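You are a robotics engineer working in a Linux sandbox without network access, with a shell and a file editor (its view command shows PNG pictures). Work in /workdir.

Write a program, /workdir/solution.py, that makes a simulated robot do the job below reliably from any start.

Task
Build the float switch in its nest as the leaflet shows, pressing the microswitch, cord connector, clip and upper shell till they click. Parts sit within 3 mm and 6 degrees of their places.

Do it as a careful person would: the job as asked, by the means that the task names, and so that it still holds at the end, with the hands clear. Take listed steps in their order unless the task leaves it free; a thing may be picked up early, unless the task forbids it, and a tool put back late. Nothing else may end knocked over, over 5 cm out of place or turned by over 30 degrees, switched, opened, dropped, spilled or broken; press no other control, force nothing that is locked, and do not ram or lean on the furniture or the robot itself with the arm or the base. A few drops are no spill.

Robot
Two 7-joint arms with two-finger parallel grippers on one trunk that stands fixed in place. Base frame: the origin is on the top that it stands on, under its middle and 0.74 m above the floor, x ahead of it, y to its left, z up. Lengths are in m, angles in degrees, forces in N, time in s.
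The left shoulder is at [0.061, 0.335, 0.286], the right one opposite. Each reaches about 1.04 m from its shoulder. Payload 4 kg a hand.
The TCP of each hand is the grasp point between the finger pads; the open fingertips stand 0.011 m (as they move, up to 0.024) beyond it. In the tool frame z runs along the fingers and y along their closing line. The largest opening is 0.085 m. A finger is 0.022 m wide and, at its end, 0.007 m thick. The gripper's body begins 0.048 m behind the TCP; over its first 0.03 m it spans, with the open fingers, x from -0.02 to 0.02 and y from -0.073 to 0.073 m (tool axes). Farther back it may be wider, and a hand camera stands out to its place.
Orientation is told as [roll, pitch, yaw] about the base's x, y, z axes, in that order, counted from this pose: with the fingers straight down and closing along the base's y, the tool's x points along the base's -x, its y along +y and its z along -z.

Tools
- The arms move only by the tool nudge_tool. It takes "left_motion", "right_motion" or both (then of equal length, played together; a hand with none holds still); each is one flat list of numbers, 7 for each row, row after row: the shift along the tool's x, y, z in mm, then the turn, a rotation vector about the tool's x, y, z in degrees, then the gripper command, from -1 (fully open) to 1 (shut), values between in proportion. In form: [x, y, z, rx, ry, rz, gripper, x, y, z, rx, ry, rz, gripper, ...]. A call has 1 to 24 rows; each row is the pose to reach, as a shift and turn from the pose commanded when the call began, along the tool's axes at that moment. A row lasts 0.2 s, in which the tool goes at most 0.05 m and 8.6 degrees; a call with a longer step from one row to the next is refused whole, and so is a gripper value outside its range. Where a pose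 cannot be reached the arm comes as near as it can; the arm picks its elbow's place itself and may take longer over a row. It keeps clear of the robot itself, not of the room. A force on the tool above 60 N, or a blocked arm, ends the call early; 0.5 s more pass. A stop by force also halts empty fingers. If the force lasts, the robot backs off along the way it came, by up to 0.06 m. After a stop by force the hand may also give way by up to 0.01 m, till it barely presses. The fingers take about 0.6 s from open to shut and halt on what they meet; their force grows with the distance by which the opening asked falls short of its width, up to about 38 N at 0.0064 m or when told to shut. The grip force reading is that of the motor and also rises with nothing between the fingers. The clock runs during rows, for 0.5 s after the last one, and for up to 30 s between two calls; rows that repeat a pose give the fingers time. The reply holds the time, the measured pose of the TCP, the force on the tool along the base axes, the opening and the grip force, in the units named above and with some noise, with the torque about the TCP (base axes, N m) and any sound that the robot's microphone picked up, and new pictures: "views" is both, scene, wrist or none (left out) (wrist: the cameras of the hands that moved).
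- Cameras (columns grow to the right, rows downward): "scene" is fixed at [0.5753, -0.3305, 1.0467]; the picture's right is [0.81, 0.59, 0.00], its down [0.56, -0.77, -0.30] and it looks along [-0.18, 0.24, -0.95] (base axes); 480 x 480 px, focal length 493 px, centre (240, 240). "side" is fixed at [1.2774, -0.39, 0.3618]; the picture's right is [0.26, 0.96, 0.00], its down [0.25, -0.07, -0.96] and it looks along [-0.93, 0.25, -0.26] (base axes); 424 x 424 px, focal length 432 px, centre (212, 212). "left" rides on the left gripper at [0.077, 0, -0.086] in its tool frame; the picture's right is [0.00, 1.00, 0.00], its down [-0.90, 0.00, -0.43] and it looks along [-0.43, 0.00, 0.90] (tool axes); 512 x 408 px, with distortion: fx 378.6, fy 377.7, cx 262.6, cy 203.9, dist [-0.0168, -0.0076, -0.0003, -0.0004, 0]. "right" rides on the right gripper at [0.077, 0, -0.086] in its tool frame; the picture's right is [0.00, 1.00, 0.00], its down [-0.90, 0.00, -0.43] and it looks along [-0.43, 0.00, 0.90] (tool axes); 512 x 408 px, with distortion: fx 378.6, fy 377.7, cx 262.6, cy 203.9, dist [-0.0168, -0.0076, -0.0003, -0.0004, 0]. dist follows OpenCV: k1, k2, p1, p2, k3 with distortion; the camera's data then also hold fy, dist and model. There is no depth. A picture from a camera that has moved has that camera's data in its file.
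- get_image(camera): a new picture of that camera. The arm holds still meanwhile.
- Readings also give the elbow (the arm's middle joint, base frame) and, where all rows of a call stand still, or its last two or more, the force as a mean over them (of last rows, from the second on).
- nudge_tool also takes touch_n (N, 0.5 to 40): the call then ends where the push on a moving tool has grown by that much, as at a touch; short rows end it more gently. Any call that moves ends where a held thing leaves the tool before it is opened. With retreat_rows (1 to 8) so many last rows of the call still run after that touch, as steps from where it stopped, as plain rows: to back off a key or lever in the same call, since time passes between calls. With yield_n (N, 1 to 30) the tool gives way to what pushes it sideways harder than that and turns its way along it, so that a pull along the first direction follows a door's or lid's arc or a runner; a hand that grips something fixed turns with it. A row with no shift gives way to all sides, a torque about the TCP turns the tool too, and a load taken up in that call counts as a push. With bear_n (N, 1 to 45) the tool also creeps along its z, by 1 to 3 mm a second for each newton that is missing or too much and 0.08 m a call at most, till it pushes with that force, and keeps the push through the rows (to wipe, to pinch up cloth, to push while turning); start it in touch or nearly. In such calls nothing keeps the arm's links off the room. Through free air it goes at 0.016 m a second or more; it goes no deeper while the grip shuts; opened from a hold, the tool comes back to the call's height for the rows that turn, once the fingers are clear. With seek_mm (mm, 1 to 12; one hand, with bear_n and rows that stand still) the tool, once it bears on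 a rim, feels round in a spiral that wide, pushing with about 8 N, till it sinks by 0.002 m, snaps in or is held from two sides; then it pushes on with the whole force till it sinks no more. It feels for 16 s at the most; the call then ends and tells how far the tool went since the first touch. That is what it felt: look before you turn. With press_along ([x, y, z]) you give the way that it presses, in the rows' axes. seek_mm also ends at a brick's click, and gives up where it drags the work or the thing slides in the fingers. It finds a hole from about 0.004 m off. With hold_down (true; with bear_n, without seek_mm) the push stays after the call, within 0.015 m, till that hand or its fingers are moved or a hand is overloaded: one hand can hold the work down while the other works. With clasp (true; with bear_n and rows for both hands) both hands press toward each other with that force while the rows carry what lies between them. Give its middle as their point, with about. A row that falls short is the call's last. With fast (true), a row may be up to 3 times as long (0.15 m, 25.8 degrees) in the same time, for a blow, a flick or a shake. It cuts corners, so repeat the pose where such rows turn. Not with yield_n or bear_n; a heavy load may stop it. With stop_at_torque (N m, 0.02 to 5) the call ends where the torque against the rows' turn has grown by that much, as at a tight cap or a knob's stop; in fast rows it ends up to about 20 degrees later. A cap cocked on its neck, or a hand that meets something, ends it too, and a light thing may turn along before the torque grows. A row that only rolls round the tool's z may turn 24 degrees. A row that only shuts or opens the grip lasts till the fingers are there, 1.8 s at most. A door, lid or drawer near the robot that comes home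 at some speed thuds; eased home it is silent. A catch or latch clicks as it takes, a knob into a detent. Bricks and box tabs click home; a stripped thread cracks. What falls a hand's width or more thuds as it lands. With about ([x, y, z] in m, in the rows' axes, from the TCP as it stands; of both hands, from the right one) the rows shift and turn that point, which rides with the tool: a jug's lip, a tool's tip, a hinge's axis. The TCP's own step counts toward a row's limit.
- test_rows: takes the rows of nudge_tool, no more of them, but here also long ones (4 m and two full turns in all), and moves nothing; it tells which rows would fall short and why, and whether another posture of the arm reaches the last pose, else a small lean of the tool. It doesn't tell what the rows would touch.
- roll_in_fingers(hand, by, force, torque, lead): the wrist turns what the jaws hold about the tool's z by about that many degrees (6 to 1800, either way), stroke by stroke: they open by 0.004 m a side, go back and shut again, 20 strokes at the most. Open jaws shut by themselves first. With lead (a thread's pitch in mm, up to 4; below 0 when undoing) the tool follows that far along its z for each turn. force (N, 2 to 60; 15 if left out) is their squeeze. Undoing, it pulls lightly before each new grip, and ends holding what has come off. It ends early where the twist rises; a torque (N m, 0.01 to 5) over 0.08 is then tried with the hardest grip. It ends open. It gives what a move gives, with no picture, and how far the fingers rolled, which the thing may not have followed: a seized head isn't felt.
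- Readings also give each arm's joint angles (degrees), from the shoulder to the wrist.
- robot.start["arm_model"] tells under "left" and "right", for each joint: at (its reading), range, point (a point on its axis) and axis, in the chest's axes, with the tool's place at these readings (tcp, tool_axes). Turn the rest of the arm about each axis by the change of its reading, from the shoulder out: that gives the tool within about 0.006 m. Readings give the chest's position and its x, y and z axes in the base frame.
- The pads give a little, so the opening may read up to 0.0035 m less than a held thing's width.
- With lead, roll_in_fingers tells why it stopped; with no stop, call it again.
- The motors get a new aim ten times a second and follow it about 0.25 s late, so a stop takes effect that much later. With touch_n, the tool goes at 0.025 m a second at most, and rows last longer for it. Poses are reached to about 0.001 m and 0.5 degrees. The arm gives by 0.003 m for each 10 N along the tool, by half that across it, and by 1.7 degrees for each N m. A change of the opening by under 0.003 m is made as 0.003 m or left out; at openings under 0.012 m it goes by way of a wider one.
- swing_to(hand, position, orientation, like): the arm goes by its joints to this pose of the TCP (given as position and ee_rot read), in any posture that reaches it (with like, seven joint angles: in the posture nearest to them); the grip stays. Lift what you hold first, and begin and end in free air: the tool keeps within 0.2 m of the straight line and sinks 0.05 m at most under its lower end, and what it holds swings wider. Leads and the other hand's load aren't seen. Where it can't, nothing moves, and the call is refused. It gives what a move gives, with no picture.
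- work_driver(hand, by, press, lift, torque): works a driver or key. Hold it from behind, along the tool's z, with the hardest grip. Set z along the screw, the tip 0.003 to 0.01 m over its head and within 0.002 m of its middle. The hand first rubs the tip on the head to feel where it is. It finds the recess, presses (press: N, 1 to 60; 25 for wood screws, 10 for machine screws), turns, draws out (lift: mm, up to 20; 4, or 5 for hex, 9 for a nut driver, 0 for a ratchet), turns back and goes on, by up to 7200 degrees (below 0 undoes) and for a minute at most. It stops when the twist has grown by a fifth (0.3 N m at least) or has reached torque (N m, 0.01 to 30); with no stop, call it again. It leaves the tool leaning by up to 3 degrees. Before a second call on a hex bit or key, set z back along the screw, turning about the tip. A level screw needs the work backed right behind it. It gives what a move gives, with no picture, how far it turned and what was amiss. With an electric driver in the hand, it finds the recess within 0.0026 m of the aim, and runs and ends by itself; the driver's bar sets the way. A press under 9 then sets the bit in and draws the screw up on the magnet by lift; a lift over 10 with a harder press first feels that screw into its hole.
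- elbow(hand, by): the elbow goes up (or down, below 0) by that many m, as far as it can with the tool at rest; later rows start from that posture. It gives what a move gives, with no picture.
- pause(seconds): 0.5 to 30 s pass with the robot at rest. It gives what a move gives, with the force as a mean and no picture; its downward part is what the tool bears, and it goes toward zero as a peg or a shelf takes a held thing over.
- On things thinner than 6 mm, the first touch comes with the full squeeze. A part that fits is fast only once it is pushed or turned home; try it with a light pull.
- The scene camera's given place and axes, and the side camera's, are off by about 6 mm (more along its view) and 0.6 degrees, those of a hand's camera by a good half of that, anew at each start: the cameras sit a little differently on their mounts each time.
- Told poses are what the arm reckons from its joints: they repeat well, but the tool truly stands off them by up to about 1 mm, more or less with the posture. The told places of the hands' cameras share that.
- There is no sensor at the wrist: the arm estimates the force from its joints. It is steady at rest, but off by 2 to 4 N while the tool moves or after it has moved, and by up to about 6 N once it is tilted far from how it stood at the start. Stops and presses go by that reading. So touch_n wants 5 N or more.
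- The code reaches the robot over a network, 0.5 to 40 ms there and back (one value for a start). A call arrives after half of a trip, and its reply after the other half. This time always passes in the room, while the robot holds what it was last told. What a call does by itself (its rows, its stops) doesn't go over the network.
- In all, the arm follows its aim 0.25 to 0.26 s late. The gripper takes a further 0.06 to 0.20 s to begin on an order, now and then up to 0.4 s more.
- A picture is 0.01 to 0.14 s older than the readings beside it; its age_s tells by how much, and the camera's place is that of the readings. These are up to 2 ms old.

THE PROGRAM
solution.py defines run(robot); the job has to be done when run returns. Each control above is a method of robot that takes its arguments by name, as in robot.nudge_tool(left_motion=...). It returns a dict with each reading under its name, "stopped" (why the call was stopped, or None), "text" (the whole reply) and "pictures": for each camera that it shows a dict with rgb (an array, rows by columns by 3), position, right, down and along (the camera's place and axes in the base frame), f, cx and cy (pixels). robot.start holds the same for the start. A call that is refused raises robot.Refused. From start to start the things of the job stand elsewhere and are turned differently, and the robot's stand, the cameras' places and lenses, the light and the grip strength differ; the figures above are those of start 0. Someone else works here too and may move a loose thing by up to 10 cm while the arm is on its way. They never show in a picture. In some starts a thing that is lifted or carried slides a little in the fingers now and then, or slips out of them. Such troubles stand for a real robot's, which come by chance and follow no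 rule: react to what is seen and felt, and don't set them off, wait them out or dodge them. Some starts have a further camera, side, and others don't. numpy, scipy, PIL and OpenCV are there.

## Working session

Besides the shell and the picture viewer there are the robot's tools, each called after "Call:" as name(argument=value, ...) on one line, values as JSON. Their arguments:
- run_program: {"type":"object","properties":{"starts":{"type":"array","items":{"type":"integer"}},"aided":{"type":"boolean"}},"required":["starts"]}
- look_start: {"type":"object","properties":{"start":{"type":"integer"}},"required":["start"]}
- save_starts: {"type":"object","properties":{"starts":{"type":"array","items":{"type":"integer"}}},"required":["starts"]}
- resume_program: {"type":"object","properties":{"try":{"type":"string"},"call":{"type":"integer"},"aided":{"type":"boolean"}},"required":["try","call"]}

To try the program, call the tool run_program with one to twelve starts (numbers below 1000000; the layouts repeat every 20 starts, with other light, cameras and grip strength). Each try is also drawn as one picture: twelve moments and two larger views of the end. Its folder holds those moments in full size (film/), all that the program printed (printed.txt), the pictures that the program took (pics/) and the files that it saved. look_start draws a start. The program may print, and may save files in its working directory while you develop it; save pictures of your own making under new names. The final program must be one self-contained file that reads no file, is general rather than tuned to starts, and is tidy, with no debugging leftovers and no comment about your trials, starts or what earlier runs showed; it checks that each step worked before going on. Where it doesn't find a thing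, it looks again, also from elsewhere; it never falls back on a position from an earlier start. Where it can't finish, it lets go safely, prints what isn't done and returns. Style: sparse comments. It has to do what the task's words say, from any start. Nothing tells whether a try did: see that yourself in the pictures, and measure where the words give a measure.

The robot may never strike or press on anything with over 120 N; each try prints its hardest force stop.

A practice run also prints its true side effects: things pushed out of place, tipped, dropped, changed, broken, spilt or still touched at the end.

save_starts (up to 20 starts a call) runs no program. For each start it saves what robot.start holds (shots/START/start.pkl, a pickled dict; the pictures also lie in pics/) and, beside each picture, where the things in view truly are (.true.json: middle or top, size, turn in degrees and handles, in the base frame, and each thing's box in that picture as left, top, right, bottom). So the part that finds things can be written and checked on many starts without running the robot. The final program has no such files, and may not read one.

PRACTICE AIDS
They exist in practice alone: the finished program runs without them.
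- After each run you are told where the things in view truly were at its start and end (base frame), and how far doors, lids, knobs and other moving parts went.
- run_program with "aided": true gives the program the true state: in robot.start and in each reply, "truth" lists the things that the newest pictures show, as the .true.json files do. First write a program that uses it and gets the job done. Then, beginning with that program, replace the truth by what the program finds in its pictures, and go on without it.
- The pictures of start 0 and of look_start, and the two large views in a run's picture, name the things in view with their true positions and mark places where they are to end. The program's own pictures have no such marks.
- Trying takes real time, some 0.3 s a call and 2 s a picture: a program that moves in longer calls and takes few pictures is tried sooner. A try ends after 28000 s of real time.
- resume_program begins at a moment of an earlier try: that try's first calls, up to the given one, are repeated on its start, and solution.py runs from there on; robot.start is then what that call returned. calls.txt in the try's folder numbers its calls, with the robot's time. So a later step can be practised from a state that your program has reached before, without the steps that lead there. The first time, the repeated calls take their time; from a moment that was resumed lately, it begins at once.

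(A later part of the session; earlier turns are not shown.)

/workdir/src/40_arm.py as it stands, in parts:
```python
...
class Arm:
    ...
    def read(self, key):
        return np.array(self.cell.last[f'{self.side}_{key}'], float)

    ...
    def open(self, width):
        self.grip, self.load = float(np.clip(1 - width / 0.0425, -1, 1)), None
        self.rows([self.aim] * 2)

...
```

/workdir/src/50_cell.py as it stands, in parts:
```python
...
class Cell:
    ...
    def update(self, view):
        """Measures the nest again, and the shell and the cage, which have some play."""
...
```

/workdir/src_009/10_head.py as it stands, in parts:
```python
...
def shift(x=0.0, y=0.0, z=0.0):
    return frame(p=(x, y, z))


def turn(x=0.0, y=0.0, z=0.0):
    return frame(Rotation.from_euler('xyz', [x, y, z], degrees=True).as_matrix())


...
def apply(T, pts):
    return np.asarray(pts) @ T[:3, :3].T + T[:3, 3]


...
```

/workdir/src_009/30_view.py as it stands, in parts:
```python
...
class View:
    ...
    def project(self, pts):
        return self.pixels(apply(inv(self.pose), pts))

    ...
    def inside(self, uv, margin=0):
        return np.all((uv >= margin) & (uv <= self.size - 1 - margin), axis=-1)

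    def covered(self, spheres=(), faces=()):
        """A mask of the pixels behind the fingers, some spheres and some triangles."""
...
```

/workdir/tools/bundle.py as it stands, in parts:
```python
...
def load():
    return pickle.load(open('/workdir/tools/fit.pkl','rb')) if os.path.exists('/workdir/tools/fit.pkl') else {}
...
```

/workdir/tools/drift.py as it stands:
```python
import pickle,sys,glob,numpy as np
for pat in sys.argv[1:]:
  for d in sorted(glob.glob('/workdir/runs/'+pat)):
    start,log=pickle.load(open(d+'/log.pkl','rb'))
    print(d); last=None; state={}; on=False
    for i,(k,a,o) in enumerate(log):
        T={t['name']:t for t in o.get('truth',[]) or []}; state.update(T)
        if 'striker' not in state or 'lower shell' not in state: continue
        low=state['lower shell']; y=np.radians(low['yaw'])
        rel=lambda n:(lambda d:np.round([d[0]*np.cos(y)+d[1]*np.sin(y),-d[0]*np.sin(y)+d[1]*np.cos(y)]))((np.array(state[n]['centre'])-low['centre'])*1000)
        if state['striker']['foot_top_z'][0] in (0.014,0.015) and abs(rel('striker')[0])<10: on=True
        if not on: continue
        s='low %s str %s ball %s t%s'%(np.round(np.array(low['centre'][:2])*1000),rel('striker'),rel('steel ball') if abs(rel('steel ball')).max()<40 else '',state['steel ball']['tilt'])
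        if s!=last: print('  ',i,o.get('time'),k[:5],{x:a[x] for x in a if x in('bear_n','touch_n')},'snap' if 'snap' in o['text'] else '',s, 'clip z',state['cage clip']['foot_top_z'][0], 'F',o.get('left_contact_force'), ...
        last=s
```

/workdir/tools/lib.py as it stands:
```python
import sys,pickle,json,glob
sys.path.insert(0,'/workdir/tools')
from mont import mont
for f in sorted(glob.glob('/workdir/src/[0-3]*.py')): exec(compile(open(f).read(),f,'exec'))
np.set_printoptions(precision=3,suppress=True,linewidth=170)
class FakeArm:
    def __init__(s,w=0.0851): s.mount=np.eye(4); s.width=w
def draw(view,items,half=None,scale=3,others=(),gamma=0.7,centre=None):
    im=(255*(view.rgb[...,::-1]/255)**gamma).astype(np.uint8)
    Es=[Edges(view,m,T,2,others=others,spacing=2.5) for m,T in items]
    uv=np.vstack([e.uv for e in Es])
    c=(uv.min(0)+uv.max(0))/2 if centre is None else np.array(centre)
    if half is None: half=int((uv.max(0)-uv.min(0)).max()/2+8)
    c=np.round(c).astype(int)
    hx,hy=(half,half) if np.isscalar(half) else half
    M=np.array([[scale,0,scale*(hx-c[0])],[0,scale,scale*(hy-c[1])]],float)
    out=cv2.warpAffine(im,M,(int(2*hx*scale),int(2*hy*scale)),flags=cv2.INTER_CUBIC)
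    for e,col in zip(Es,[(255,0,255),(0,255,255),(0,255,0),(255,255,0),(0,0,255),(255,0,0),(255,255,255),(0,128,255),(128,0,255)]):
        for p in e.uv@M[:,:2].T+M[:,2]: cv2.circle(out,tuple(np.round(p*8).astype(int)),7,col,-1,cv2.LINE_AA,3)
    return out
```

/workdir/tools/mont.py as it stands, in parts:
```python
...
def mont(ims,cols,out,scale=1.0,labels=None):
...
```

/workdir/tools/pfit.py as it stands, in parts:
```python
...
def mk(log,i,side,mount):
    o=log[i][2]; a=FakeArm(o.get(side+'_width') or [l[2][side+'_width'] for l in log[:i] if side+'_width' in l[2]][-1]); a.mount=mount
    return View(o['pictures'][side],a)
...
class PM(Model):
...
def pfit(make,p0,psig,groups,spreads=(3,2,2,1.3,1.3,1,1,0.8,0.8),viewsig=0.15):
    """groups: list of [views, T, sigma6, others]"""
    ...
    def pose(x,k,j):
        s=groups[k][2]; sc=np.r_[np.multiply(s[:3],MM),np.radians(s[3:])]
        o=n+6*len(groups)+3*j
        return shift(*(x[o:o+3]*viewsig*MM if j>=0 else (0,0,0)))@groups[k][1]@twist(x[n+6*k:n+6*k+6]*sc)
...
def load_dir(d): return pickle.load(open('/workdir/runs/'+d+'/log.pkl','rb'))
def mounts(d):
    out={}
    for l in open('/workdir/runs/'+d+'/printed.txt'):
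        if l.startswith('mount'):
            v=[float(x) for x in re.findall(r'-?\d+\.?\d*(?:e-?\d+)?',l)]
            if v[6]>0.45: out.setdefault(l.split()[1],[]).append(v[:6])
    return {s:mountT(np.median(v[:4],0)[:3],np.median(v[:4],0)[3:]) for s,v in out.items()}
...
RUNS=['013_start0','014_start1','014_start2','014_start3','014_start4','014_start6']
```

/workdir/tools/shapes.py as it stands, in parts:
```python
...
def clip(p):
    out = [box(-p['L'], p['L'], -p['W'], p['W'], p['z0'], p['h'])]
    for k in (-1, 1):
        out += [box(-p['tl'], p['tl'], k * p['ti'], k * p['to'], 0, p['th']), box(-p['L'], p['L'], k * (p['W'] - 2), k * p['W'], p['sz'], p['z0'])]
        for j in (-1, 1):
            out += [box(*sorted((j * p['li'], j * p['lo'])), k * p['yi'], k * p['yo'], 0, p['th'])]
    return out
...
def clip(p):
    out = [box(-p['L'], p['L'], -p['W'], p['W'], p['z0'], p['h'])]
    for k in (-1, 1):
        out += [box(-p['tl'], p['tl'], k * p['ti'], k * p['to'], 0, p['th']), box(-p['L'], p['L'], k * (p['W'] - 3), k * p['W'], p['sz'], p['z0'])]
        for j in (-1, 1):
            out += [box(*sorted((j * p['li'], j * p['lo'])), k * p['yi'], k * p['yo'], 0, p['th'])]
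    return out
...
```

View /workdir/view/a.png

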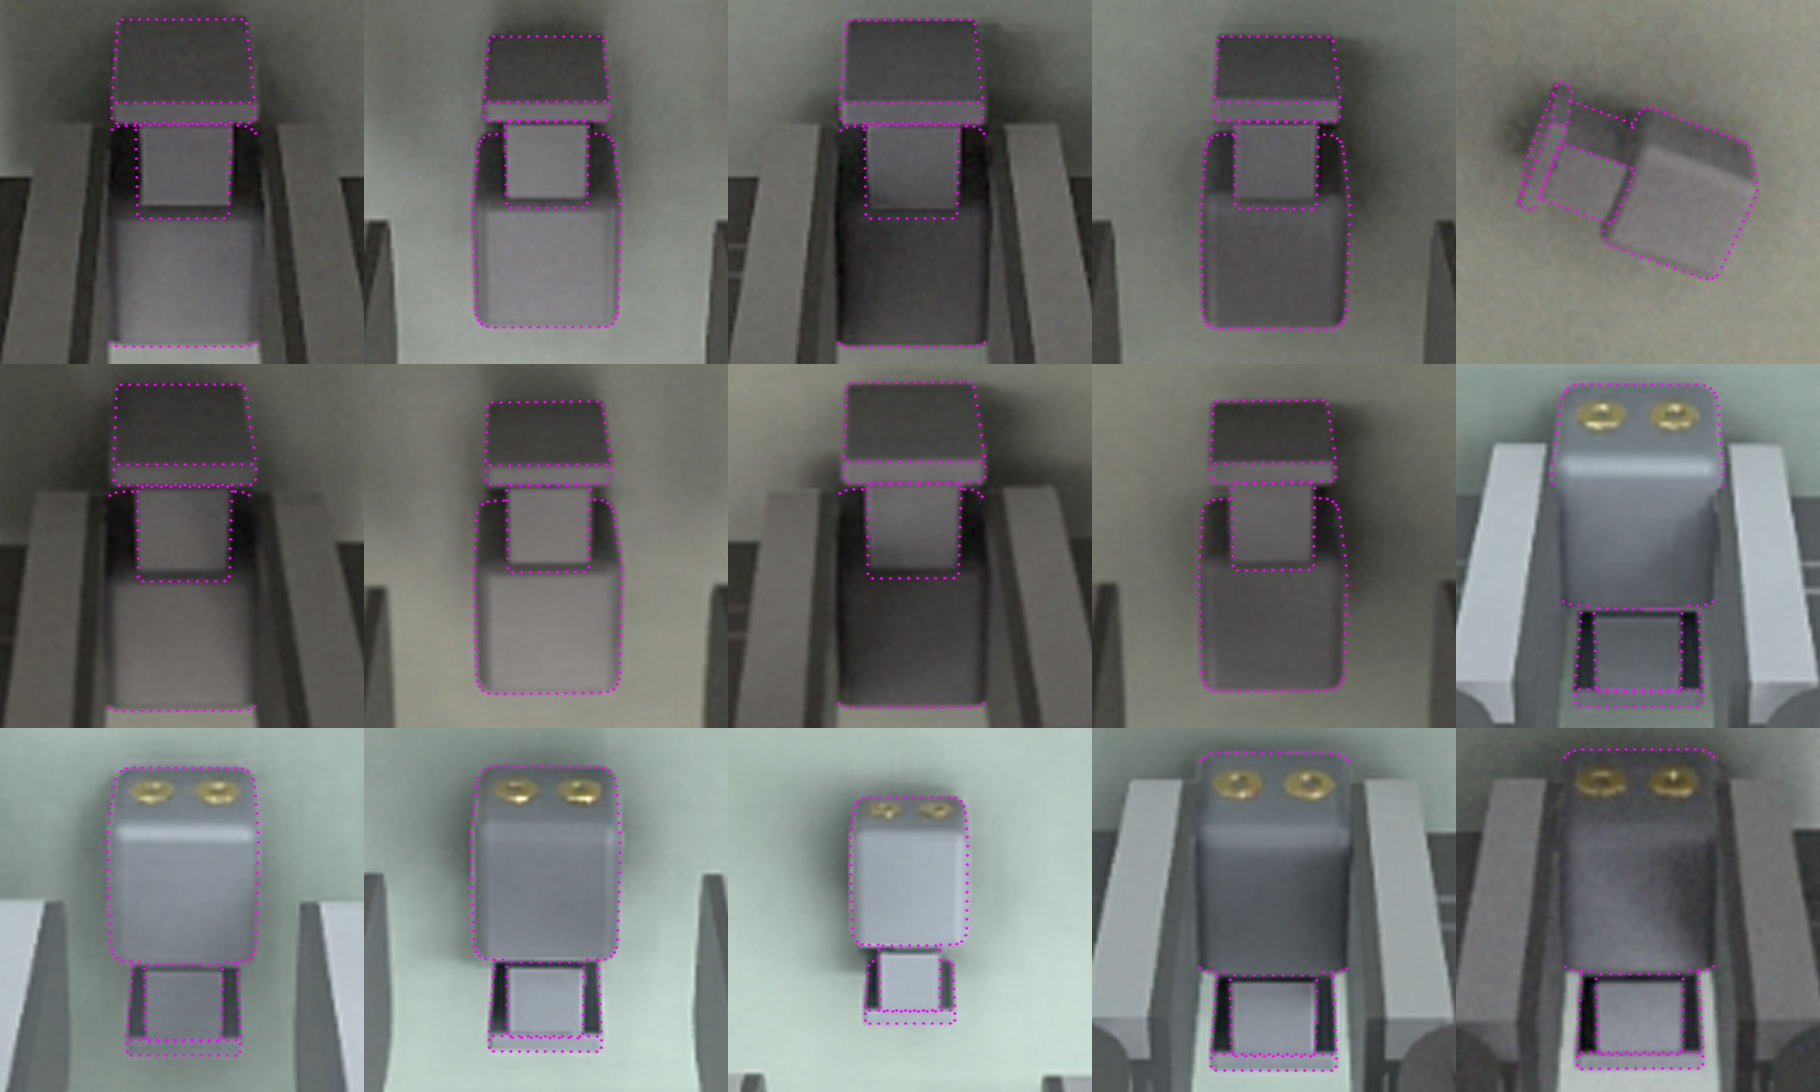

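```bash
cd /workdir; cat > /tmp/c3.py <<'E'
exec(open('/workdir/tools/pfit.py').read())
ims=[];labs=[]
for d in RUNS:
    start,log=load_dir(d); M=mounts(d); n=0; st={}
    for i,(k,a,o) in enumerate(log):
        st.update({t['name']:t for t in o.get('truth',[]) or []})
        if k!='get_image' or a['camera'] not in M or 'lower shell' not in st: continue
        t=st['lower shell']
        if abs(t['foot_top_z'][0]-0.008)<0.0015 and st['ball cage']['foot_top_z'][0]<0.002:
            v=mk(log,i,a['camera'],M[a['camera']]); c=apply(shift(*t['centre'])@turn(z=t['yaw']),(0.048,0,0)); uv=v.project(c[None])[0]
            cz=st['cord connector']['foot_top_z'][0]
            if np.linalg.norm(v.pose[:3,3]-c)<0.2 and v.inside(uv,40) and (cz<0.002 or abs(cz-0.014)<0.0005):
                if v.covered()[int(uv[1]),int(uv[0])]: continue
                im=np.asarray(o['pictures'][a['camera']]['rgb'])[...,::-1]
                cc=cv2.getRectSubPix(np.ascontiguousarray(im),(110,110),tuple(map(float,uv)))
                cc=np.clip(255*(cc/200.)**0.6,0,255).astype(np.uint8)
                ims.append(cc);labs.append(d[-6:]+' %d %.0f'%(i,1000*np.linalg.norm(v.pose[:3,3]-c)))
print(len(ims))
mont(ims[:24],6,'/workdir/view/a.png',2.8,labs)
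E
python3 /tmp/c3.py; grep -l "side view" runs/*/printed.txt
```

```text
50
runs/010_start0/printed.txt
```

View /workdir/view/a.png

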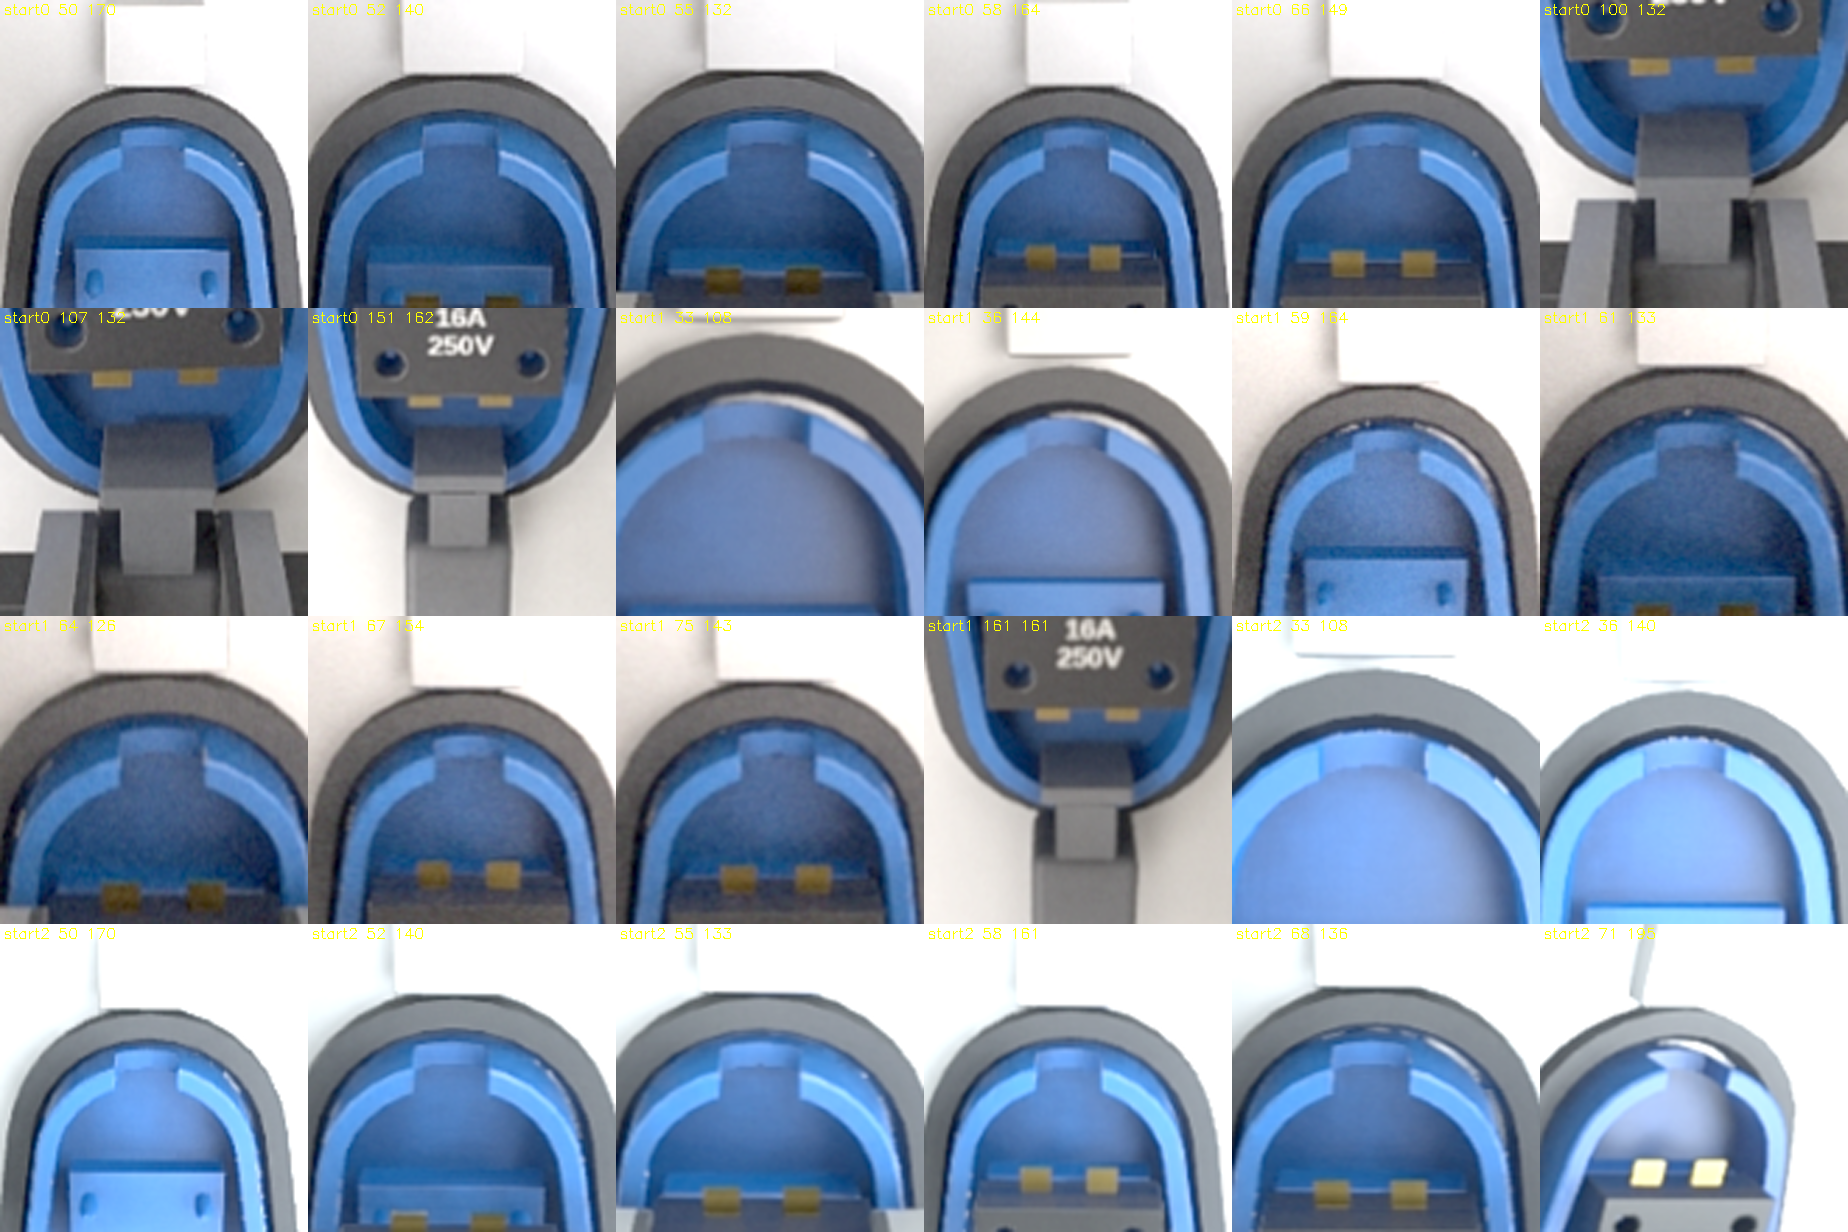

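```bash
cd /workdir; python3 tools/drift.py 013_start0 014_start1 014_start2 014_start3 014_start4 014_start6 | cut -c1-170
```

```text
/workdir/runs/013_start0
   192 241.2 nudge {'touch_n': 7}  low [ 452. -100.] str [4. 0.] ball  t0 clip z 0.0 F [1.7, 0.6, 0.0] [-1.0, -0.4, 6.4]
   209 255.4 swing {}  low [ 452. -100.] str [4. 0.] ball [-21.   0.] t0 clip z 0.0 F [1.6, 0.8, 0.0] [1.7, -0.8, -1.5]
   259 317.6 nudge {'touch_n': 7}  low [ 452. -100.] str [5. 0.] ball [-21.   0.] t0 clip z 0.025 F [1.4, 0.4, -0.1] [0.1, -0.4, 0.6]
   260 319.3 nudge {'bear_n': 15}  low [ 452. -100.] str [5. 0.] ball [-21.   0.] t1 clip z 0.025 F [1.5, 0.2, -0.2] [-2.5, -1.2, 15.6]
   261 321.0 nudge {'bear_n': 25} snap low [ 452. -100.] str [5. 0.] ball [-20.   1.] t1 clip z 0.023 F [1.3, 0.3, -0.2] [-2.9, -0.5, 26.3]
   262 322.1 nudge {}  low [ 452. -100.] str [ 4. -1.] ball [-21.  -1.] t4 clip z 0.024 F [1.6, 0.4, -0.1] [0.7, 0.7, -1.5]
   291 358.0 nudge {'bear_n': 25} snap low [ 453. -100.] str [ 4. -1.] ball [-22.  -0.] t4 clip z 0.024 F [1.6, 0.4, -0.3] [-3.2, -2.0, 25.7]
   292 359.1 nudge {}  low [ 452. -100.] str [ 4. -1.] ball [-21.  -1.] t2 clip z 0.024 F [1.8, 0.7, -0.3] [-0.1, 0.4, -1.4]
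/workdir/runs/014_start1
   215 256.8 nudge {'touch_n': 7}  low [ 452. -100.] str [5. 0.] ball  t0 clip z 0.0 F [0.5, 1.0, 1.2] [0.8, 0.0, 1.8]
   231 272.7 swing {}  low [ 452. -100.] str [5. 0.] ball [-20.   0.] t0 clip z 0.0 F [0.4, 1.1, 1.1] [1.0, 1.6, -0.6]
   238 280.3 nudge {}  low [ 452. -100.] str [5. 0.] ball [-21.   1.] t9 clip z 0.0 F [0.4, 1.1, 1.1] [1.0, 0.9, 0.8]
   274 327.2 nudge {'touch_n': 7}  low [ 452. -100.] str [3. 1.] ball [-21.   0.] t4 clip z 0.025 F [0.6, 1.0, 1.1] [1.1, 1.2, 1.4]
   281 335.2 nudge {'touch_n': 7}  low [ 452. -100.] str [3. 1.] ball [-21.  -0.] t4 clip z 0.025 F [0.7, 1.0, 1.2] [1.7, 0.7, 2.1]
   284 340.3 nudge {'bear_n': 35} snap low [ 452. -100.] str [4. 1.] ball [-20.   1.] t5 clip z 0.023 F [0.7, 1.0, 1.1] [-2.9, -2.6, 35.6]
   285 341.4 nudge {}  low [ 452. -100.] str [2. 0.] ball [-22.   0.] t4 clip z 0.024 F [0.5, 1.0, 1.0] [0.5, 1.0, -0.2]
   306 372.1 nudge {'touch_n': 7}  low [ 452. -100.] str [2. 0.] ball [-21.   0.] t4 clip z 0.024 F [0.5, 1.1, 1.1] [1.0, 0.5, 1.8]
   314 382.2 nudge {'bear_n': 15}  low [ 453. -100.] str [2. 0.] ball [-22.  -0.] t5 clip z 0.024 F [0.6, 1.0, 1.3] [-2.9, 0.1, 15.2]
   315 383.9 nudge {'bear_n': 25}  low [ 453. -100.] str [2. 1.] ball [-22.  -0.] t5 clip z 0.024 F [0.6, 1.1, 1.3] [-4.9, -1.2, 25.3]
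   317 386.7 nudge {}  low [ 452. -100.] str [2. 0.] ball [-21.   0.] t7 clip z 0.024 F [0.6, 1.1, 1.4] [1.4, 0.5, 0.2]
/workdir/runs/014_start2
   208 243.4 nudge {'touch_n': 7}  low [502. -50.] str [4. 0.] ball  t0 clip z 0.0 F [-0.7, -0.5, 6.8] [-2.0, -0.7, 0.3]
   224 256.6 swing {}  low [502. -50.] str [4. 0.] ball [-20.   0.] t0 clip z 0.0 F [1.7, 0.4, -0.4] [-2.1, -0.7, 0.3]
   229 263.1 nudge {'touch_n': 7}  low [502. -50.] str [4. 0.] ball [-21.   0.] t0 clip z 0.0 F [0.2, -1.2, 0.9] [-2.0, -0.7, 0.3]
   259 298.5 nudge {'bear_n': 15}  low [503. -50.] str [2. 0.] ball [-22.   0.] t2 clip z 0.025 F [-1.3, 2.5, 13.7] [-2.1, -0.7, 0.3]
   260 300.2 nudge {'bear_n': 25}  low [503. -50.] str [1. 0.] ball [-23.   0.] t16 clip z 0.025 F [-3.3, 4.0, 27.0] [-2.0, -0.7, 0.3]
   261 301.9 nudge {'bear_n': 35} snap low [503. -50.] str [ 1. -1.] ball [-23.  -1.] t16 clip z 0.024 F [-3.8, 4.8, 36.8] [-2.0, -0.7, 0.3]
   262 303.0 nudge {}  low [502. -50.] str [0. 1.] ball [-23.   1.] t19 clip z 0.024 F [1.7, -0.6, 0.7] [-1.9, -0.7, 0.3]
   299 354.4 nudge {'touch_n': 7}  low [502. -50.] str [1. 1.] ball [-23.   1.] t19 clip z 0.024 F [1.9, -0.8, 1.1] [-1.2, -0.4, 0.5]
   300 356.1 nudge {'bear_n': 15}  low [502. -49.] str [1. 1.] ball [-23.   0.] t19 clip z 0.024 F [1.9, -0.8, 1.0] [-2.1, -1.3, 14.6]
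   301 357.8 nudge {'bear_n': 25}  low [503. -50.] str [0. 2.] ball [-24.   1.] t19 clip z 0.024 F [1.8, -0.8, 1.0] [-4.1, -2.1, 26.2]
   302 359.5 nudge {'bear_n': 35} snap low [503. -50.] str [0. 1.] ball [-24.   1.] t18 clip z 0.024 F [1.9, -0.8, 1.0] [-5.4, -3.9, 36.6]
   303 360.6 nudge {}  low [502. -50.] str [0. 1.] ball [-23.   0.] t20 clip z 0.024 F [1.8, -0.9, 1.0] [-1.4, -0.5, -1.6]
/workdir/runs/014_start3
   140 179.1 nudge {'touch_n': 7}  low [502. -50.] str [4. 0.] ball  t0 clip z 0.0 F [-1.6, 1.1, 5.4] [0.2, -0.4, 0.8]
   156 195.6 swing {}  low [502. -50.] str [4. 0.] ball [-21.  -1.] t0 clip z 0.0 F [0.1, 0.5, -1.0] [0.1, -0.3, 0.9]
   158 196.9 nudge {}  low [502. -50.] str [4. 0.] ball [-20.   0.] t0 clip z 0.0 F [0.2, 0.6, -1.3] [0.1, -0.3, 0.9]
   183 229.8 nudge {'touch_n': 7}  low [502. -50.] str [5. 0.] ball [-20.  -1.] t1 clip z 0.025 F [-0.8, 0.4, 0.1] [0.2, -0.4, 0.8]
   191 239.6 nudge {'bear_n': 15}  low [503. -50.] str [ 4. -1.] ball [-21.  -1.] t1 clip z 0.025 F [-2.2, 2.5, 11.2] [0.0, -0.4, 1.0]
   192 241.3 nudge {'bear_n': 25}  low [503. -50.] str [ 4. -1.] ball [-21.  -1.] t2 clip z 0.025 F [-5.9, 4.6, 26.2] [0.1, -0.5, 0.8]
   194 244.2 nudge {}  low [502. -50.] str [3. 1.] ball [-21.   1.] t1 clip z 0.024 F [0.6, 0.1, -1.1] [0.1, -0.3, 0.9]
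   222 282.7 nudge {'touch_n': 7}  low [502. -50.] str [4. 1.] ball [-21.   1.] t1 clip z 0.024 F [-0.5, 0.2, 0.6] [0.1, -0.3, 0.9]
   223 284.4 nudge {'bear_n': 15}  low [503. -50.] str [ 3. -0.] ball [-22.   0.] t1 clip z 0.024 F [-2.6, 1.5, 16.2] [0.0, -0.3, 1.0]
   224 286.2 nudge {'bear_n': 25}  low [503. -50.] str [ 3. -0.] ball [-21.   0.] t1 clip z 0.024 F [-3.2, 2.8, 26.2] [0.0, -0.3, 0.9]
   225 287.9 nudge {'bear_n': 35} snap low [503. -50.] str [3. 0.] ball [-21.   0.] t1 clip z 0.024 F [-5.7, 6.0, 36.5] [0.0, -0.3, 0.9]
   226 289.0 nudge {}  low [502. -50.] str [3. 1.] ball [-21.   1.] t1 clip z 0.024 F [-0.5, -0.1, -0.7] [0.1, -0.2, 0.9]
/workdir/runs/014_start4
   147 189.2 nudge {'touch_n': 7}  low [502. -50.] str [5. 0.] ball  t0 clip z 0.0 F [0.4, 0.4, 0.5] [-2.3, -0.4, 6.1]
   164 204.5 swing {}  low [502. -50.] str [5. 0.] ball [-20.   0.] t0 clip z 0.0 F [0.3, 0.5, 0.5] [-1.2, 0.1, -0.5]
   200 248.2 nudge {'touch_n': 7}  low [502. -50.] str [5. 0.] ball [-20.   0.] t1 clip z 0.025 F [-0.3, 1.1, 7.9] [-1.3, 0.5, -1.0]
   202 249.8 nudge {}  low [503. -50.] str [4. 0.] ball [-21.   0.] t1 clip z 0.025 F [0.4, 1.5, 1.3] [-1.4, 0.5, -0.9]
   208 257.9 nudge {'bear_n': 15}  low [503. -50.] str [3. 0.] ball [-22.   0.] t2 clip z 0.025 F [-2.3, 2.9, 16.8] [-1.3, 0.4, -1.0]
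   210 260.8 nudge {}  low [502. -50.] str [3. 2.] ball [-22.   1.] t3 clip z 0.024 F [-0.4, 1.7, 1.2] [-1.3, 0.4, -1.0]
   231 293.3 nudge {'touch_n': 7}  low [502. -50.] str [3. 1.] ball [-22.   1.] t3 clip z 0.024 F [-0.7, 0.7, 1.3] [-1.3, 0.3, -1.0]
   239 303.5 nudge {'bear_n': 15}  low [503. -50.] str [2. 1.] ball [-23.   1.] t3 clip z 0.024 F [0.2, 1.4, 15.2] [-1.2, 0.4, -1.0]
   240 305.2 nudge {'bear_n': 25} snap low [503. -50.] str [3. 1.] ball [-23.   1.] t3 clip z 0.024 F [-1.5, 2.4, 25.7] [-1.2, 0.4, -1.0]
   241 306.3 nudge {}  low [502. -50.] str [3. 2.] ball [-22.   1.] t3 clip z 0.024 F [-0.6, 0.7, 0.3] [-1.2, 0.4, -1.2]
/workdir/runs/014_start6
   175 239.5 nudge {'touch_n': 7}  low [502. -50.] str [4. 1.] ball  t0 clip z 0.0 F [-0.9, 0.7, 3.8] [-1.0, 0.9, -0.4]
   192 253.9 swing {}  low [502. -50.] str [4. 1.] ball [-21.   0.] t0 clip z 0.0 F [-1.8, 0.0, 1.2] [-1.1, 0.9, -0.4]
   194 255.2 nudge {}  low [502. -50.] str [4. 1.] ball [-21.   1.] t0 clip z 0.0 F [-1.3, 1.2, -0.4] [-1.2, 0.8, -0.2]
   195 None get_i {}  low [502. -50.] str [4. 1.] ball [-21.   0.] t0 clip z 0.0 F None None
   196 256.3 nudge {}  low [502. -50.] str [4. 1.] ball [-20.   0.] t0 clip z 0.0 F [-1.4, 1.4, -0.6] [-1.1, 0.9, -0.3]
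   227 292.5 nudge {'bear_n': 15}  low [502. -50.] str [4. 0.] ball [-20.   0.] t1 clip z 0.025 F [-2.6, 0.3, 13.5] [-1.2, 0.8, -0.2]
   228 294.2 nudge {'bear_n': 25} snap low [503. -50.] str [4. 0.] ball [-21.   0.] t11 clip z 0.024 F [-6.3, 3.9, 25.5] [-1.0, 0.9, -0.2]
   229 295.5 nudge {}  low [502. -50.] str [3. 2.] ball [-21.   1.] t13 clip z 0.024 F [-0.2, 1.6, 0.6] [-1.0, 0.7, -0.4]
   276 360.4 nudge {'bear_n': 15}  low [502. -49.] str [3. 1.] ball [-21.   0.] t13 clip z 0.024 F [-1.8, 1.2, 0.8] [0.0, -0.7, 15.0]
   277 362.1 nudge {'bear_n': 25}  low [503. -49.] str [2. 1.] ball [-22.   0.] t12 clip z 0.024 F [-1.8, 1.3, 0.8] [-2.9, -2.1, 27.2]
   278 363.9 nudge {'bear_n': 35} snap low [503. -50.] str [2. 2.] ball [-22.   1.] t12 clip z 0.024 F [-1.6, 1.2, 0.6] [-4.5, -4.3, 33.9]
   279 365.0 nudge {}  low [502. -50.] str [2. 1.] ball [-22.   0.] t17 clip z 0.024 F [-1.8, 1.3, 0.8] [-0.7, 1.3, -2.2]
```

```bash
cd /workdir; sed -n '250,268p' runs/014_start2/calls.txt | cut -c1-260; python3 - <<'E'
import pickle
start,log=pickle.load(open('/workdir/runs/014_start2/log.pkl','rb'))
for i in (258,259,260,261,262):
    k,a,o=log[i]; print(i,k,{x:(a[x] if 'motion' not in x else len(a[x])//7) for x in a},o['left_position'],o['left_ee_rot'],o['left_contact_force'],o['left_moment'],o['left_joint angles'])
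print(log[259][2]['text'][:1500])
E
cp solution.py /tmp/solution_014.py
```

```text
250 284.0 s get_image
251 285.1 s nudge_tool
252 289.1 s nudge_tool
253 289.1 s get_image
254 290.3 s nudge_tool
255 291.4 s nudge_tool
256 291.4 s get_image
257 292.9 s nudge_tool
258 293.8 s nudge_tool
259 296.8 s nudge_tool
260 298.5 s nudge_tool
261 300.2 s nudge_tool
262 301.9 s nudge_tool
263 303.0 s nudge_tool
264 304.5 s nudge_tool
265 304.5 s get_image
266 305.6 s nudge_tool
267 308.9 s swing_to
268 313.2 s swing_to
258 nudge_tool {'left_motion': 14, 'touch_n': 7} [0.4854, -0.049, 0.0641] [0.0, 0.0, 179.9] [0.9, -0.8, 1.3] [0.19, 0.14, 0.09] [42.3, 49.0, 1.3, 77.7, -1.3, 53.3, -40.5]
259 nudge_tool {'left_motion': 6, 'bear_n': 15, 'press_along': [-0.11101730045057032, -0.09838723990547715, 0.9889363528682975]} [0.4857, -0.0492, 0.0636] [0.4, 0.3, 179.9] [-1.3, 2.5, 13.7] [-0.04, 0.36, 0.06] [42.2, 48.9, 1.3, 78.2, -1.3, 52.5, -40.5]
260 nudge_tool {'left_motion': 6, 'bear_n': 25, 'press_along': [-0.11101730045057032, -0.09838723990547715, 0.9889363528682975]} [0.4857, -0.0495, 0.0633] [0.5, 0.4, 179.9] [-3.3, 4.0, 27.0] [0.1, 0.28, 0.11] [42.2, 48.8, 1.2, 78.4, -1.4, 52.2, -40.5]
261 nudge_tool {'left_motion': 6, 'bear_n': 35, 'press_along': [-0.11101730045057032, -0.09838723990547715, 0.9889363528682975]} [0.4851, -0.0494, 0.0625] [0.7, 0.5, 180.0] [-3.8, 4.8, 36.8] [0.14, 0.37, 0.29] [42.1, 48.7, 1.2, 78.9, -1.4, 51.6, -40.5]
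262 nudge_tool {'left_motion': 3} [0.483, -0.0458, 0.0704] [-0.8, -0.4, 180.0] [1.7, -0.6, 0.7] [0.11, 0.28, 0.02] [42.5, 48.5, 1.6, 77.3, -1.1, 55.0, -40.8]
time: 298.5
left_position: [0.4857, -0.0492, 0.0636]
left_ee_rot: [0.4, 0.3, 179.9]
left_contact_force: [-1.3, 2.5, 13.7]
left_mean force: [-0.88, 1.65, 12.89]
left_moment: [-0.04, 0.36, 0.06]
left_width: 0.0
left_grasp_force: 40.5
left_joint angles: [42.2, 48.9, 1.3, 78.2, -1.3, 52.5, -40.5]
left_elbow: [0.298, 0.121, 0.5629]
right_position: [0.229, -0.5695, 0.5596]
right_ee_rot: [6.4, -10.0, -88.1]
right_contact_force: [-2.1, -0.7, 0.3]
right_mean force: [-2.02, -0.68, 0.29]
right_moment: [0.06, -0.13, 0.19]
right_width: 0.0853
right_grasp_force: 0.0
right_joint angles: [-54.5, -5.8, 0.3, 65.6, 0.2, 108.3, 147.3]
right_elbow: [0.0311, -0.2991, 0.7039]
left joints allow a turn about the tool's z of: [260.0, -170.0]
chest position: [-0.0001, -0.0002, 0.2857]
chest axes: [[1.0, 0.0, 0.0003], [0.0, 1.0, 0.0], [-0.0003, 0.0, 1.0]]
```

```bash
cd /workdir; cat > tools/x_press.py <<'E'
import numpy as np
from scipy.spatial.transform import Rotation
SIDE='left'; FOOT=np.array([0.061,0.335]); K=0.0; STEPS=[4,8,12,16,20,16,12,8,4,0,-5]; HOLD=2
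def show(tag,o,p0,st):
    st.update({t['name']:t for t in o.get('truth',[]) or []})
    low=st['lower shell']; y=np.radians(low['yaw'])
    rel=lambda n:(lambda d:np.round([d[0]*np.cos(y)+d[1]*np.sin(y),-d[0]*np.sin(y)+d[1]*np.cos(y)]))((np.array(st[n]['centre'])-low['centre'])*1000) if n in st else None
    print(tag,np.round((np.array(o[SIDE+'_position'])-p0)*1000,1),o[SIDE+'_ee_rot'],'F',o.get(SIDE+'_mean force') or o[SIDE+'_contact_force'],'low',np.round(np.array(low['centre'])*1000),'str',rel('striker'),'ball',rel('steel ball'),st.get('steel ball',{}).get('tilt'),'snap' if 'snap' in o['text'] else '',o['stopped'] or '')
def run(robot):
    o=robot.start; st={}
    import pickle
    _,log=pickle.load(open('/workdir/runs/014_start2/log.pkl','rb'))
    for _,_,r in log[:259]: st.update({t['name']:t for t in r.get('truth',[]) or []})
    p0=np.array(o[SIDE+'_position'])
    R=Rotation.from_euler('xyz',o[SIDE+'_ee_rot'],degrees=True).as_matrix()@np.diag([-1,1,-1])
    out=np.r_[p0[:2]-FOOT,0]; out/=np.linalg.norm(out); print('out',out)
    show('start',o,p0,st); at=0
    for d in STEPS:
        v=R.T@((d-at)*(np.array([0,0,-1.])-K*out)); at=d
        rows=[float(x) for s in [0.25,0.5,0.75,1]+[1]*HOLD for x in (*(v*s),0,0,0,1)]
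        o=robot.nudge_tool(**{SIDE+'_motion':rows}); show(d,o,p0,st)
E
cp tools/x_press.py solution.py
```

```text
(no output)
```

Call:
resume_program(try="014_start2", call=259, aided=true)

```text
start 2: the program ran to its end; ended at 316 s after 11 calls; force stops 0; side effects: none; picture: runs/015_start2/film.png
truly, at the start (base frame, m): lower shell middle [0.35, -0.112, 0.009], turned -92.0 degrees; ball cage middle [0.387, 0.142, 0.008], turned -87.0 degrees; striker middle [0.209, 0.006, 0.01], turned -44.0 degrees; steel ball middle [0.564, 0.045, 0.01], turned -83.0 degrees; microswitch middle [0.273, -0.054, 0.005], turned 0.0 degrees; cord connector middle [0.524, 0.041, 0.008], turned -58.0 degrees; cage clip middle [0.723, 0.064, 0.008], turned -30.0 degrees; upper shell middle [0.7, -0.053, 0.014], turned 21.0 degrees; leaflet middle [0.498, 0.31, 0.133], turned -5.0 degrees
truly, at the end (base frame, m): lower shell middle [0.503, -0.05, 0.017], turned 0.0 degrees; ball cage middle [0.486, -0.05, 0.02], turned 0.0 degrees; striker middle [0.504, -0.05, 0.025], turned 1.0 degrees; steel ball middle [0.479, -0.05, 0.025], turned -82.0 degrees; microswitch middle [0.525, -0.05, 0.023], turned 0.0 degrees; cord connector middle [0.561, -0.05, 0.022], turned 0.0 degrees; cage clip middle [0.486, -0.05, 0.032], turned 0.0 degrees; upper shell middle [0.7, -0.053, 0.014], turned 21.0 degrees; leaflet middle [0.498, 0.31, 0.133], turned -5.0 degrees
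out [ 0.74144881 -0.67100943  0.        ]
start [0. 0. 0.] [0.0, 0.0, 179.9] F [0.9, -0.8, 1.3] low [502. -50.  16.] str [4. 0.] ball [-21.   0.] 0  stopped in row 13 (left hand): the force on the tool changed by as much as was asked; the commanded pose now lies on the row's line, as far along as the tool got
4 [ 0.5 -0.3  0.1] [0.2, 0.0, 179.9] F [-0.09, 0.81, 7.35] low [503. -50.  17.] str [3. 0.] ball [-22.   0.] 0  
8 [ 0.4 -0.6 -0.3] [0.2, 0.2, 179.9] F [-0.86, 2.65, 13.13] low [503. -50.  17.] str [3. 0.] ball [-22.   0.] 0  
12 [ 0.4 -1.  -0.7] [0.2, 0.2, 179.9] F [-2.22, 3.5, 17.89] low [503. -50.  16.] str [ 2. -1.] ball [-23.  -1.] 12  
16 [ 0.4 -1.  -0.8] [0.4, 0.2, 179.9] F [-4.0, 4.43, 24.7] low [503. -50.  16.] str [ 1. -1.] ball [-24.  -1.] 14  
20 [ 0.2 -1.  -1.5] [0.3, 0.1, 179.9] F [-5.98, 6.33, 30.84] low [503. -50.  17.] str [ 1. -1.] ball [-24.  -1.] 14 snap 
16 [ 0.2 -1.  -1.4] [0.2, 0.0, 179.9] F [-5.61, 5.76, 25.98] low [503. -50.  17.] str [ 1. -1.] ball [-24.  -1.] 14  
12 [ 0.2 -1.  -1.3] [0.2, 0.0, 179.9] F [-3.57, 3.85, 19.33] low [503. -50.  17.] str [ 1. -1.] ball [-24.  -1.] 14  
8 [ 0.2 -1.  -1.2] [0.2, 0.0, 179.9] F [-1.52, 1.95, 12.66] low [503. -50.  17.] str [ 1. -1.] ball [-24.  -1.] 14  
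4 [ 0.2 -1.  -1.1] [0.2, 0.0, 179.9] F [0.5, 0.03, 6.01] low [503. -50.  17.] str [ 1. -1.] ball [-24.  -1.] 14  
0 [ 0.3 -0.1 -0.1] [0.0, 0.0, 179.9] F [1.66, -0.05, 0.25] low [503. -50.  17.] str [1. 0.] ball [-24.   0.] 14  
-5 [0.1 0.2 4.9] [0.0, 0.0, 179.9] F [1.35, -0.29, -0.41] low [503. -50.  17.] str [1. 0.] ball [-24.   0.] 14
```

```bash
cd /workdir; sed 's/K=0.0;/K=0.35;/' tools/x_press.py > solution.py
```

```text
(no output)
```

Call:
resume_program(try="014_start2", call=259, aided=true)

```text
start 2: the program ran to its end; ended at 316 s after 11 calls; force stops 0; side effects: none; picture: runs/016_start2/film.png
truly, at the start (base frame, m): lower shell middle [0.35, -0.112, 0.009], turned -92.0 degrees; ball cage middle [0.387, 0.142, 0.008], turned -87.0 degrees; striker middle [0.209, 0.006, 0.01], turned -44.0 degrees; steel ball middle [0.564, 0.045, 0.01], turned -83.0 degrees; microswitch middle [0.273, -0.054, 0.005], turned 0.0 degrees; cord connector middle [0.524, 0.041, 0.008], turned -58.0 degrees; cage clip middle [0.723, 0.064, 0.008], turned -30.0 degrees; upper shell middle [0.7, -0.053, 0.014], turned 21.0 degrees; leaflet middle [0.498, 0.31, 0.133], turned -5.0 degrees
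truly, at the end (base frame, m): lower shell middle [0.503, -0.05, 0.017], turned 0.0 degrees; ball cage middle [0.485, -0.05, 0.02], turned 0.0 degrees; striker middle [0.505, -0.049, 0.025], turned 0.0 degrees; microswitch middle [0.525, -0.05, 0.023], turned 0.0 degrees; cord connector middle [0.56, -0.05, 0.022], turned 0.0 degrees; cage clip middle [0.485, -0.05, 0.032], turned 0.0 degrees; upper shell middle [0.7, -0.053, 0.014], turned 21.0 degrees; leaflet middle [0.498, 0.31, 0.133], turned -5.0 degrees
out [ 0.74144881 -0.67100943  0.        ]
start [0. 0. 0.] [0.0, 0.0, 179.9] F [0.9, -0.8, 1.3] low [502. -50.  16.] str [4. 0.] ball [-21.   0.] 0  stopped in row 13 (left hand): the force on the tool changed by as much as was asked; the commanded pose now lies on the row's line, as far along as the tool got
4 [-0.6  0.2 -0.2] [0.2, 0.1, 179.9] F [0.9, -0.98, 7.15] low [502. -50.  17.] str [4. 0.] ball [-21.   0.] 0  
8 [-0.5  0.1 -0.4] [0.4, 0.3, 179.9] F [0.73, -0.69, 13.06] low [502. -50.  17.] str [4. 0.] ball [-21.   0.] 0  
12 [-0.5  0.  -0.6] [0.6, 0.5, 179.9] F [0.8, -0.64, 18.63] low [502. -50.  17.] str [4. 0.] ball [-21.   0.] 0  
16 [-0.3 -0.2 -0.7] [0.7, 0.6, 179.9] F [-0.28, -0.35, 24.37] low [503. -50.  17.] str [3. 0.] ball [-22.   0.] 0  
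20 [-0.5  0.  -1.4] [0.8, 0.7, 179.9] F [-0.58, -0.29, 28.4] low [503. -50.  17.] str [3. 0.] ball [-22.   0.] 0 snap 
16 [-0.5  0.  -1.4] [0.7, 0.5, 179.9] F [-0.32, -0.79, 23.24] low [503. -50.  17.] str [3. 0.] ball [-22.   0.] 0  
12 [-0.5 -0.1 -1.3] [0.5, 0.5, 179.9] F [0.89, -1.16, 17.24] low [503. -50.  17.] str [3. 0.] ball [-22.   0.] 0  
8 [-0.5 -0.1 -1.2] [0.4, 0.3, 179.9] F [0.77, -1.24, 11.68] low [503. -50.  17.] str [3. 0.] ball [-22.   0.] 0  
4 [-0.5 -0.1 -1.1] [0.2, 0.1, 179.9] F [0.83, -1.49, 5.88] low [503. -50.  17.] str [2. 0.] ball [-22.   0.] 0  
0 [-0.5 -0.1 -0.4] [0.0, 0.0, 179.9] F [0.56, -0.64, 0.63] low [503. -50.  17.] str [2. 1.] ball [-22.   0.] 0  
-5 [ 1.2 -1.   5. ] [0.0, 0.0, 179.9] F [0.75, -0.56, -0.2] low [503. -50.  17.] str [2. 1.] ball [-22.   0.] 0
```

```bash
cd /workdir; sed 's/K=0.0;/K=0.6;/' tools/x_press.py > solution.py
```

```text
(no output)
```

Call:
resume_program(try="014_start2", call=259, aided=true)

```text
start 2: the program ran to its end; ended at 316 s after 11 calls; force stops 0; side effects: none; picture: runs/017_start2/film.png
truly, at the start (base frame, m): lower shell middle [0.35, -0.112, 0.009], turned -92.0 degrees; ball cage middle [0.387, 0.142, 0.008], turned -87.0 degrees; striker middle [0.209, 0.006, 0.01], turned -44.0 degrees; steel ball middle [0.564, 0.045, 0.01], turned -83.0 degrees; microswitch middle [0.273, -0.054, 0.005], turned 0.0 degrees; cord connector middle [0.524, 0.041, 0.008], turned -58.0 degrees; cage clip middle [0.723, 0.064, 0.008], turned -30.0 degrees; upper shell middle [0.7, -0.053, 0.014], turned 21.0 degrees; leaflet middle [0.498, 0.31, 0.133], turned -5.0 degrees
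truly, at the end (base frame, m): lower shell middle [0.502, -0.05, 0.017], turned 0.0 degrees; ball cage middle [0.485, -0.049, 0.02], turned 0.0 degrees; striker middle [0.505, -0.049, 0.025], turned 0.0 degrees; microswitch middle [0.525, -0.05, 0.023], turned 0.0 degrees; cord connector middle [0.56, -0.05, 0.022], turned 0.0 degrees; cage clip middle [0.485, -0.05, 0.033], turned 0.0 degrees; upper shell middle [0.7, -0.053, 0.014], turned 21.0 degrees; leaflet middle [0.498, 0.31, 0.133], turned -5.0 degrees
out [ 0.74144881 -0.67100943  0.        ]
start [0. 0. 0.] [0.0, 0.0, 179.9] F [0.9, -0.8, 1.3] low [502. -50.  16.] str [4. 0.] ball [-21.   0.] 0  stopped in row 13 (left hand): the force on the tool changed by as much as was asked; the commanded pose now lies on the row's line, as far along as the tool got
4 [-0.7  0.6 -0.2] [0.2, 0.1, 179.9] F [0.84, -0.59, 7.19] low [502. -50.  17.] str [4. 0.] ball [-21.   0.] 0  
8 [-1.1  1.2 -0.3] [0.5, 0.4, 179.9] F [1.84, -1.35, 12.01] low [502. -50.  17.] str [3. 0.] ball [-21.   0.] 0  
12 [-1.6  1.5 -0.5] [0.7, 0.6, 180.0] F [2.12, -1.43, 17.26] low [502. -50.  17.] str [3. 1.] ball [-21.   0.] 0  
16 [-2.2  1.8 -0.4] [1.0, 0.9, 179.9] F [2.45, -1.95, 22.52] low [502. -50.  17.] str [3. 1.] ball [-21.   0.] 0  
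20 [-2.5  2.1 -0.8] [1.2, 1.2, 179.9] F [3.58, -2.71, 26.37] low [502. -50.  17.] str [2. 1.] ball [-21.   0.] 0  
16 [-2.4  1.8 -0.4] [0.9, 0.9, 180.0] F [2.37, -1.15, 22.86] low [502. -50.  17.] str [2. 1.] ball [-21.   0.] 0  
12 [-2.2  1.8 -0.3] [0.7, 0.6, 179.9] F [1.39, -1.3, 17.49] low [502. -50.  17.] str [2. 1.] ball [-21.   0.] 0  
8 [-2.   1.6 -0.1] [0.4, 0.3, 179.9] F [0.75, -0.13, 12.65] low [502. -50.  17.] str [2. 1.] ball [-21.   0.] 0  
4 [-1.6  1.2 -0.3] [0.1, 0.0, 179.9] F [-0.41, 0.69, 7.72] low [502. -50.  17.] str [2. 1.] ball [-21.   0.] 0  
0 [-0.1  0.3  0. ] [0.0, -0.1, 179.9] F [-0.03, 0.88, 1.81] low [502. -50.  17.] str [3. 1.] ball [-21.   0.] 0  
-5 [ 2.  -1.7  4.5] [0.0, 0.0, 179.9] F [0.02, -0.18, 0.06] low [502. -50.  17.] str [3. 1.] ball [-21.   0.] 0
```

```bash
cd /workdir; cat > tools/x_press.py <<'E'
import numpy as np, pickle
from scipy.spatial.transform import Rotation
SIDE='left'; FOOT=np.array([0.061,0.335]); K=0.2; STEPS=[2,4,6,8,10,12,12,12,14,16,18,20,22,16,10,5,0,-5]; HOLD=1; N=2
def show(tag,o,p0,st):
    st.update({t['name']:t for t in o.get('truth',[]) or []})
    low=st['lower shell']; y=np.radians(low['yaw'])
    rel=lambda n:(lambda d:np.round([d[0]*np.cos(y)+d[1]*np.sin(y),-d[0]*np.sin(y)+d[1]*np.cos(y)]))((np.array(st[n]['centre'])-low['centre'])*1000) if n in st else None
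    print(tag,np.round((np.array(o[SIDE+'_position'])-p0)*1000,1),'F',o[SIDE+'_contact_force'],'str',rel('striker'),'ball',rel('steel ball'),st.get('steel ball',{}).get('tilt'),'snap' if 'snap' in o['text'] else '')
def run(robot):
    o=robot.start; st={}
    _,log=pickle.load(open('/workdir/runs/014_start2/log.pkl','rb'))
    for _,_,r in log[:259]: st.update({t['name']:t for t in r.get('truth',[]) or []})
    p0=np.array(o[SIDE+'_position'])
    R=Rotation.from_euler('xyz',o[SIDE+'_ee_rot'],degrees=True).as_matrix()@np.diag([-1,1,-1])
    out=np.r_[p0[:2]-FOOT,0]; out/=np.linalg.norm(out)
    at=0; pics=[(0,robot.get_image(camera=SIDE)['pictures'][SIDE])]
    for d in STEPS:
        v=R.T@((d-at)*(np.array([0,0,-1.])-K*out)); at=d
        rows=[float(x) for s in list(np.arange(1,N+1)/N)+[1]*HOLD for x in (*(v*s),0,0,0,1)]
        o=robot.nudge_tool(**{SIDE+'_motion':rows}); show(d,o,p0,st)
        pics.append((d,robot.get_image(camera=SIDE)['pictures'][SIDE]))
    pickle.dump(pics,open('pics.pkl','wb'))
E
cp tools/x_press.py solution.py
```

```text
(no output)
```

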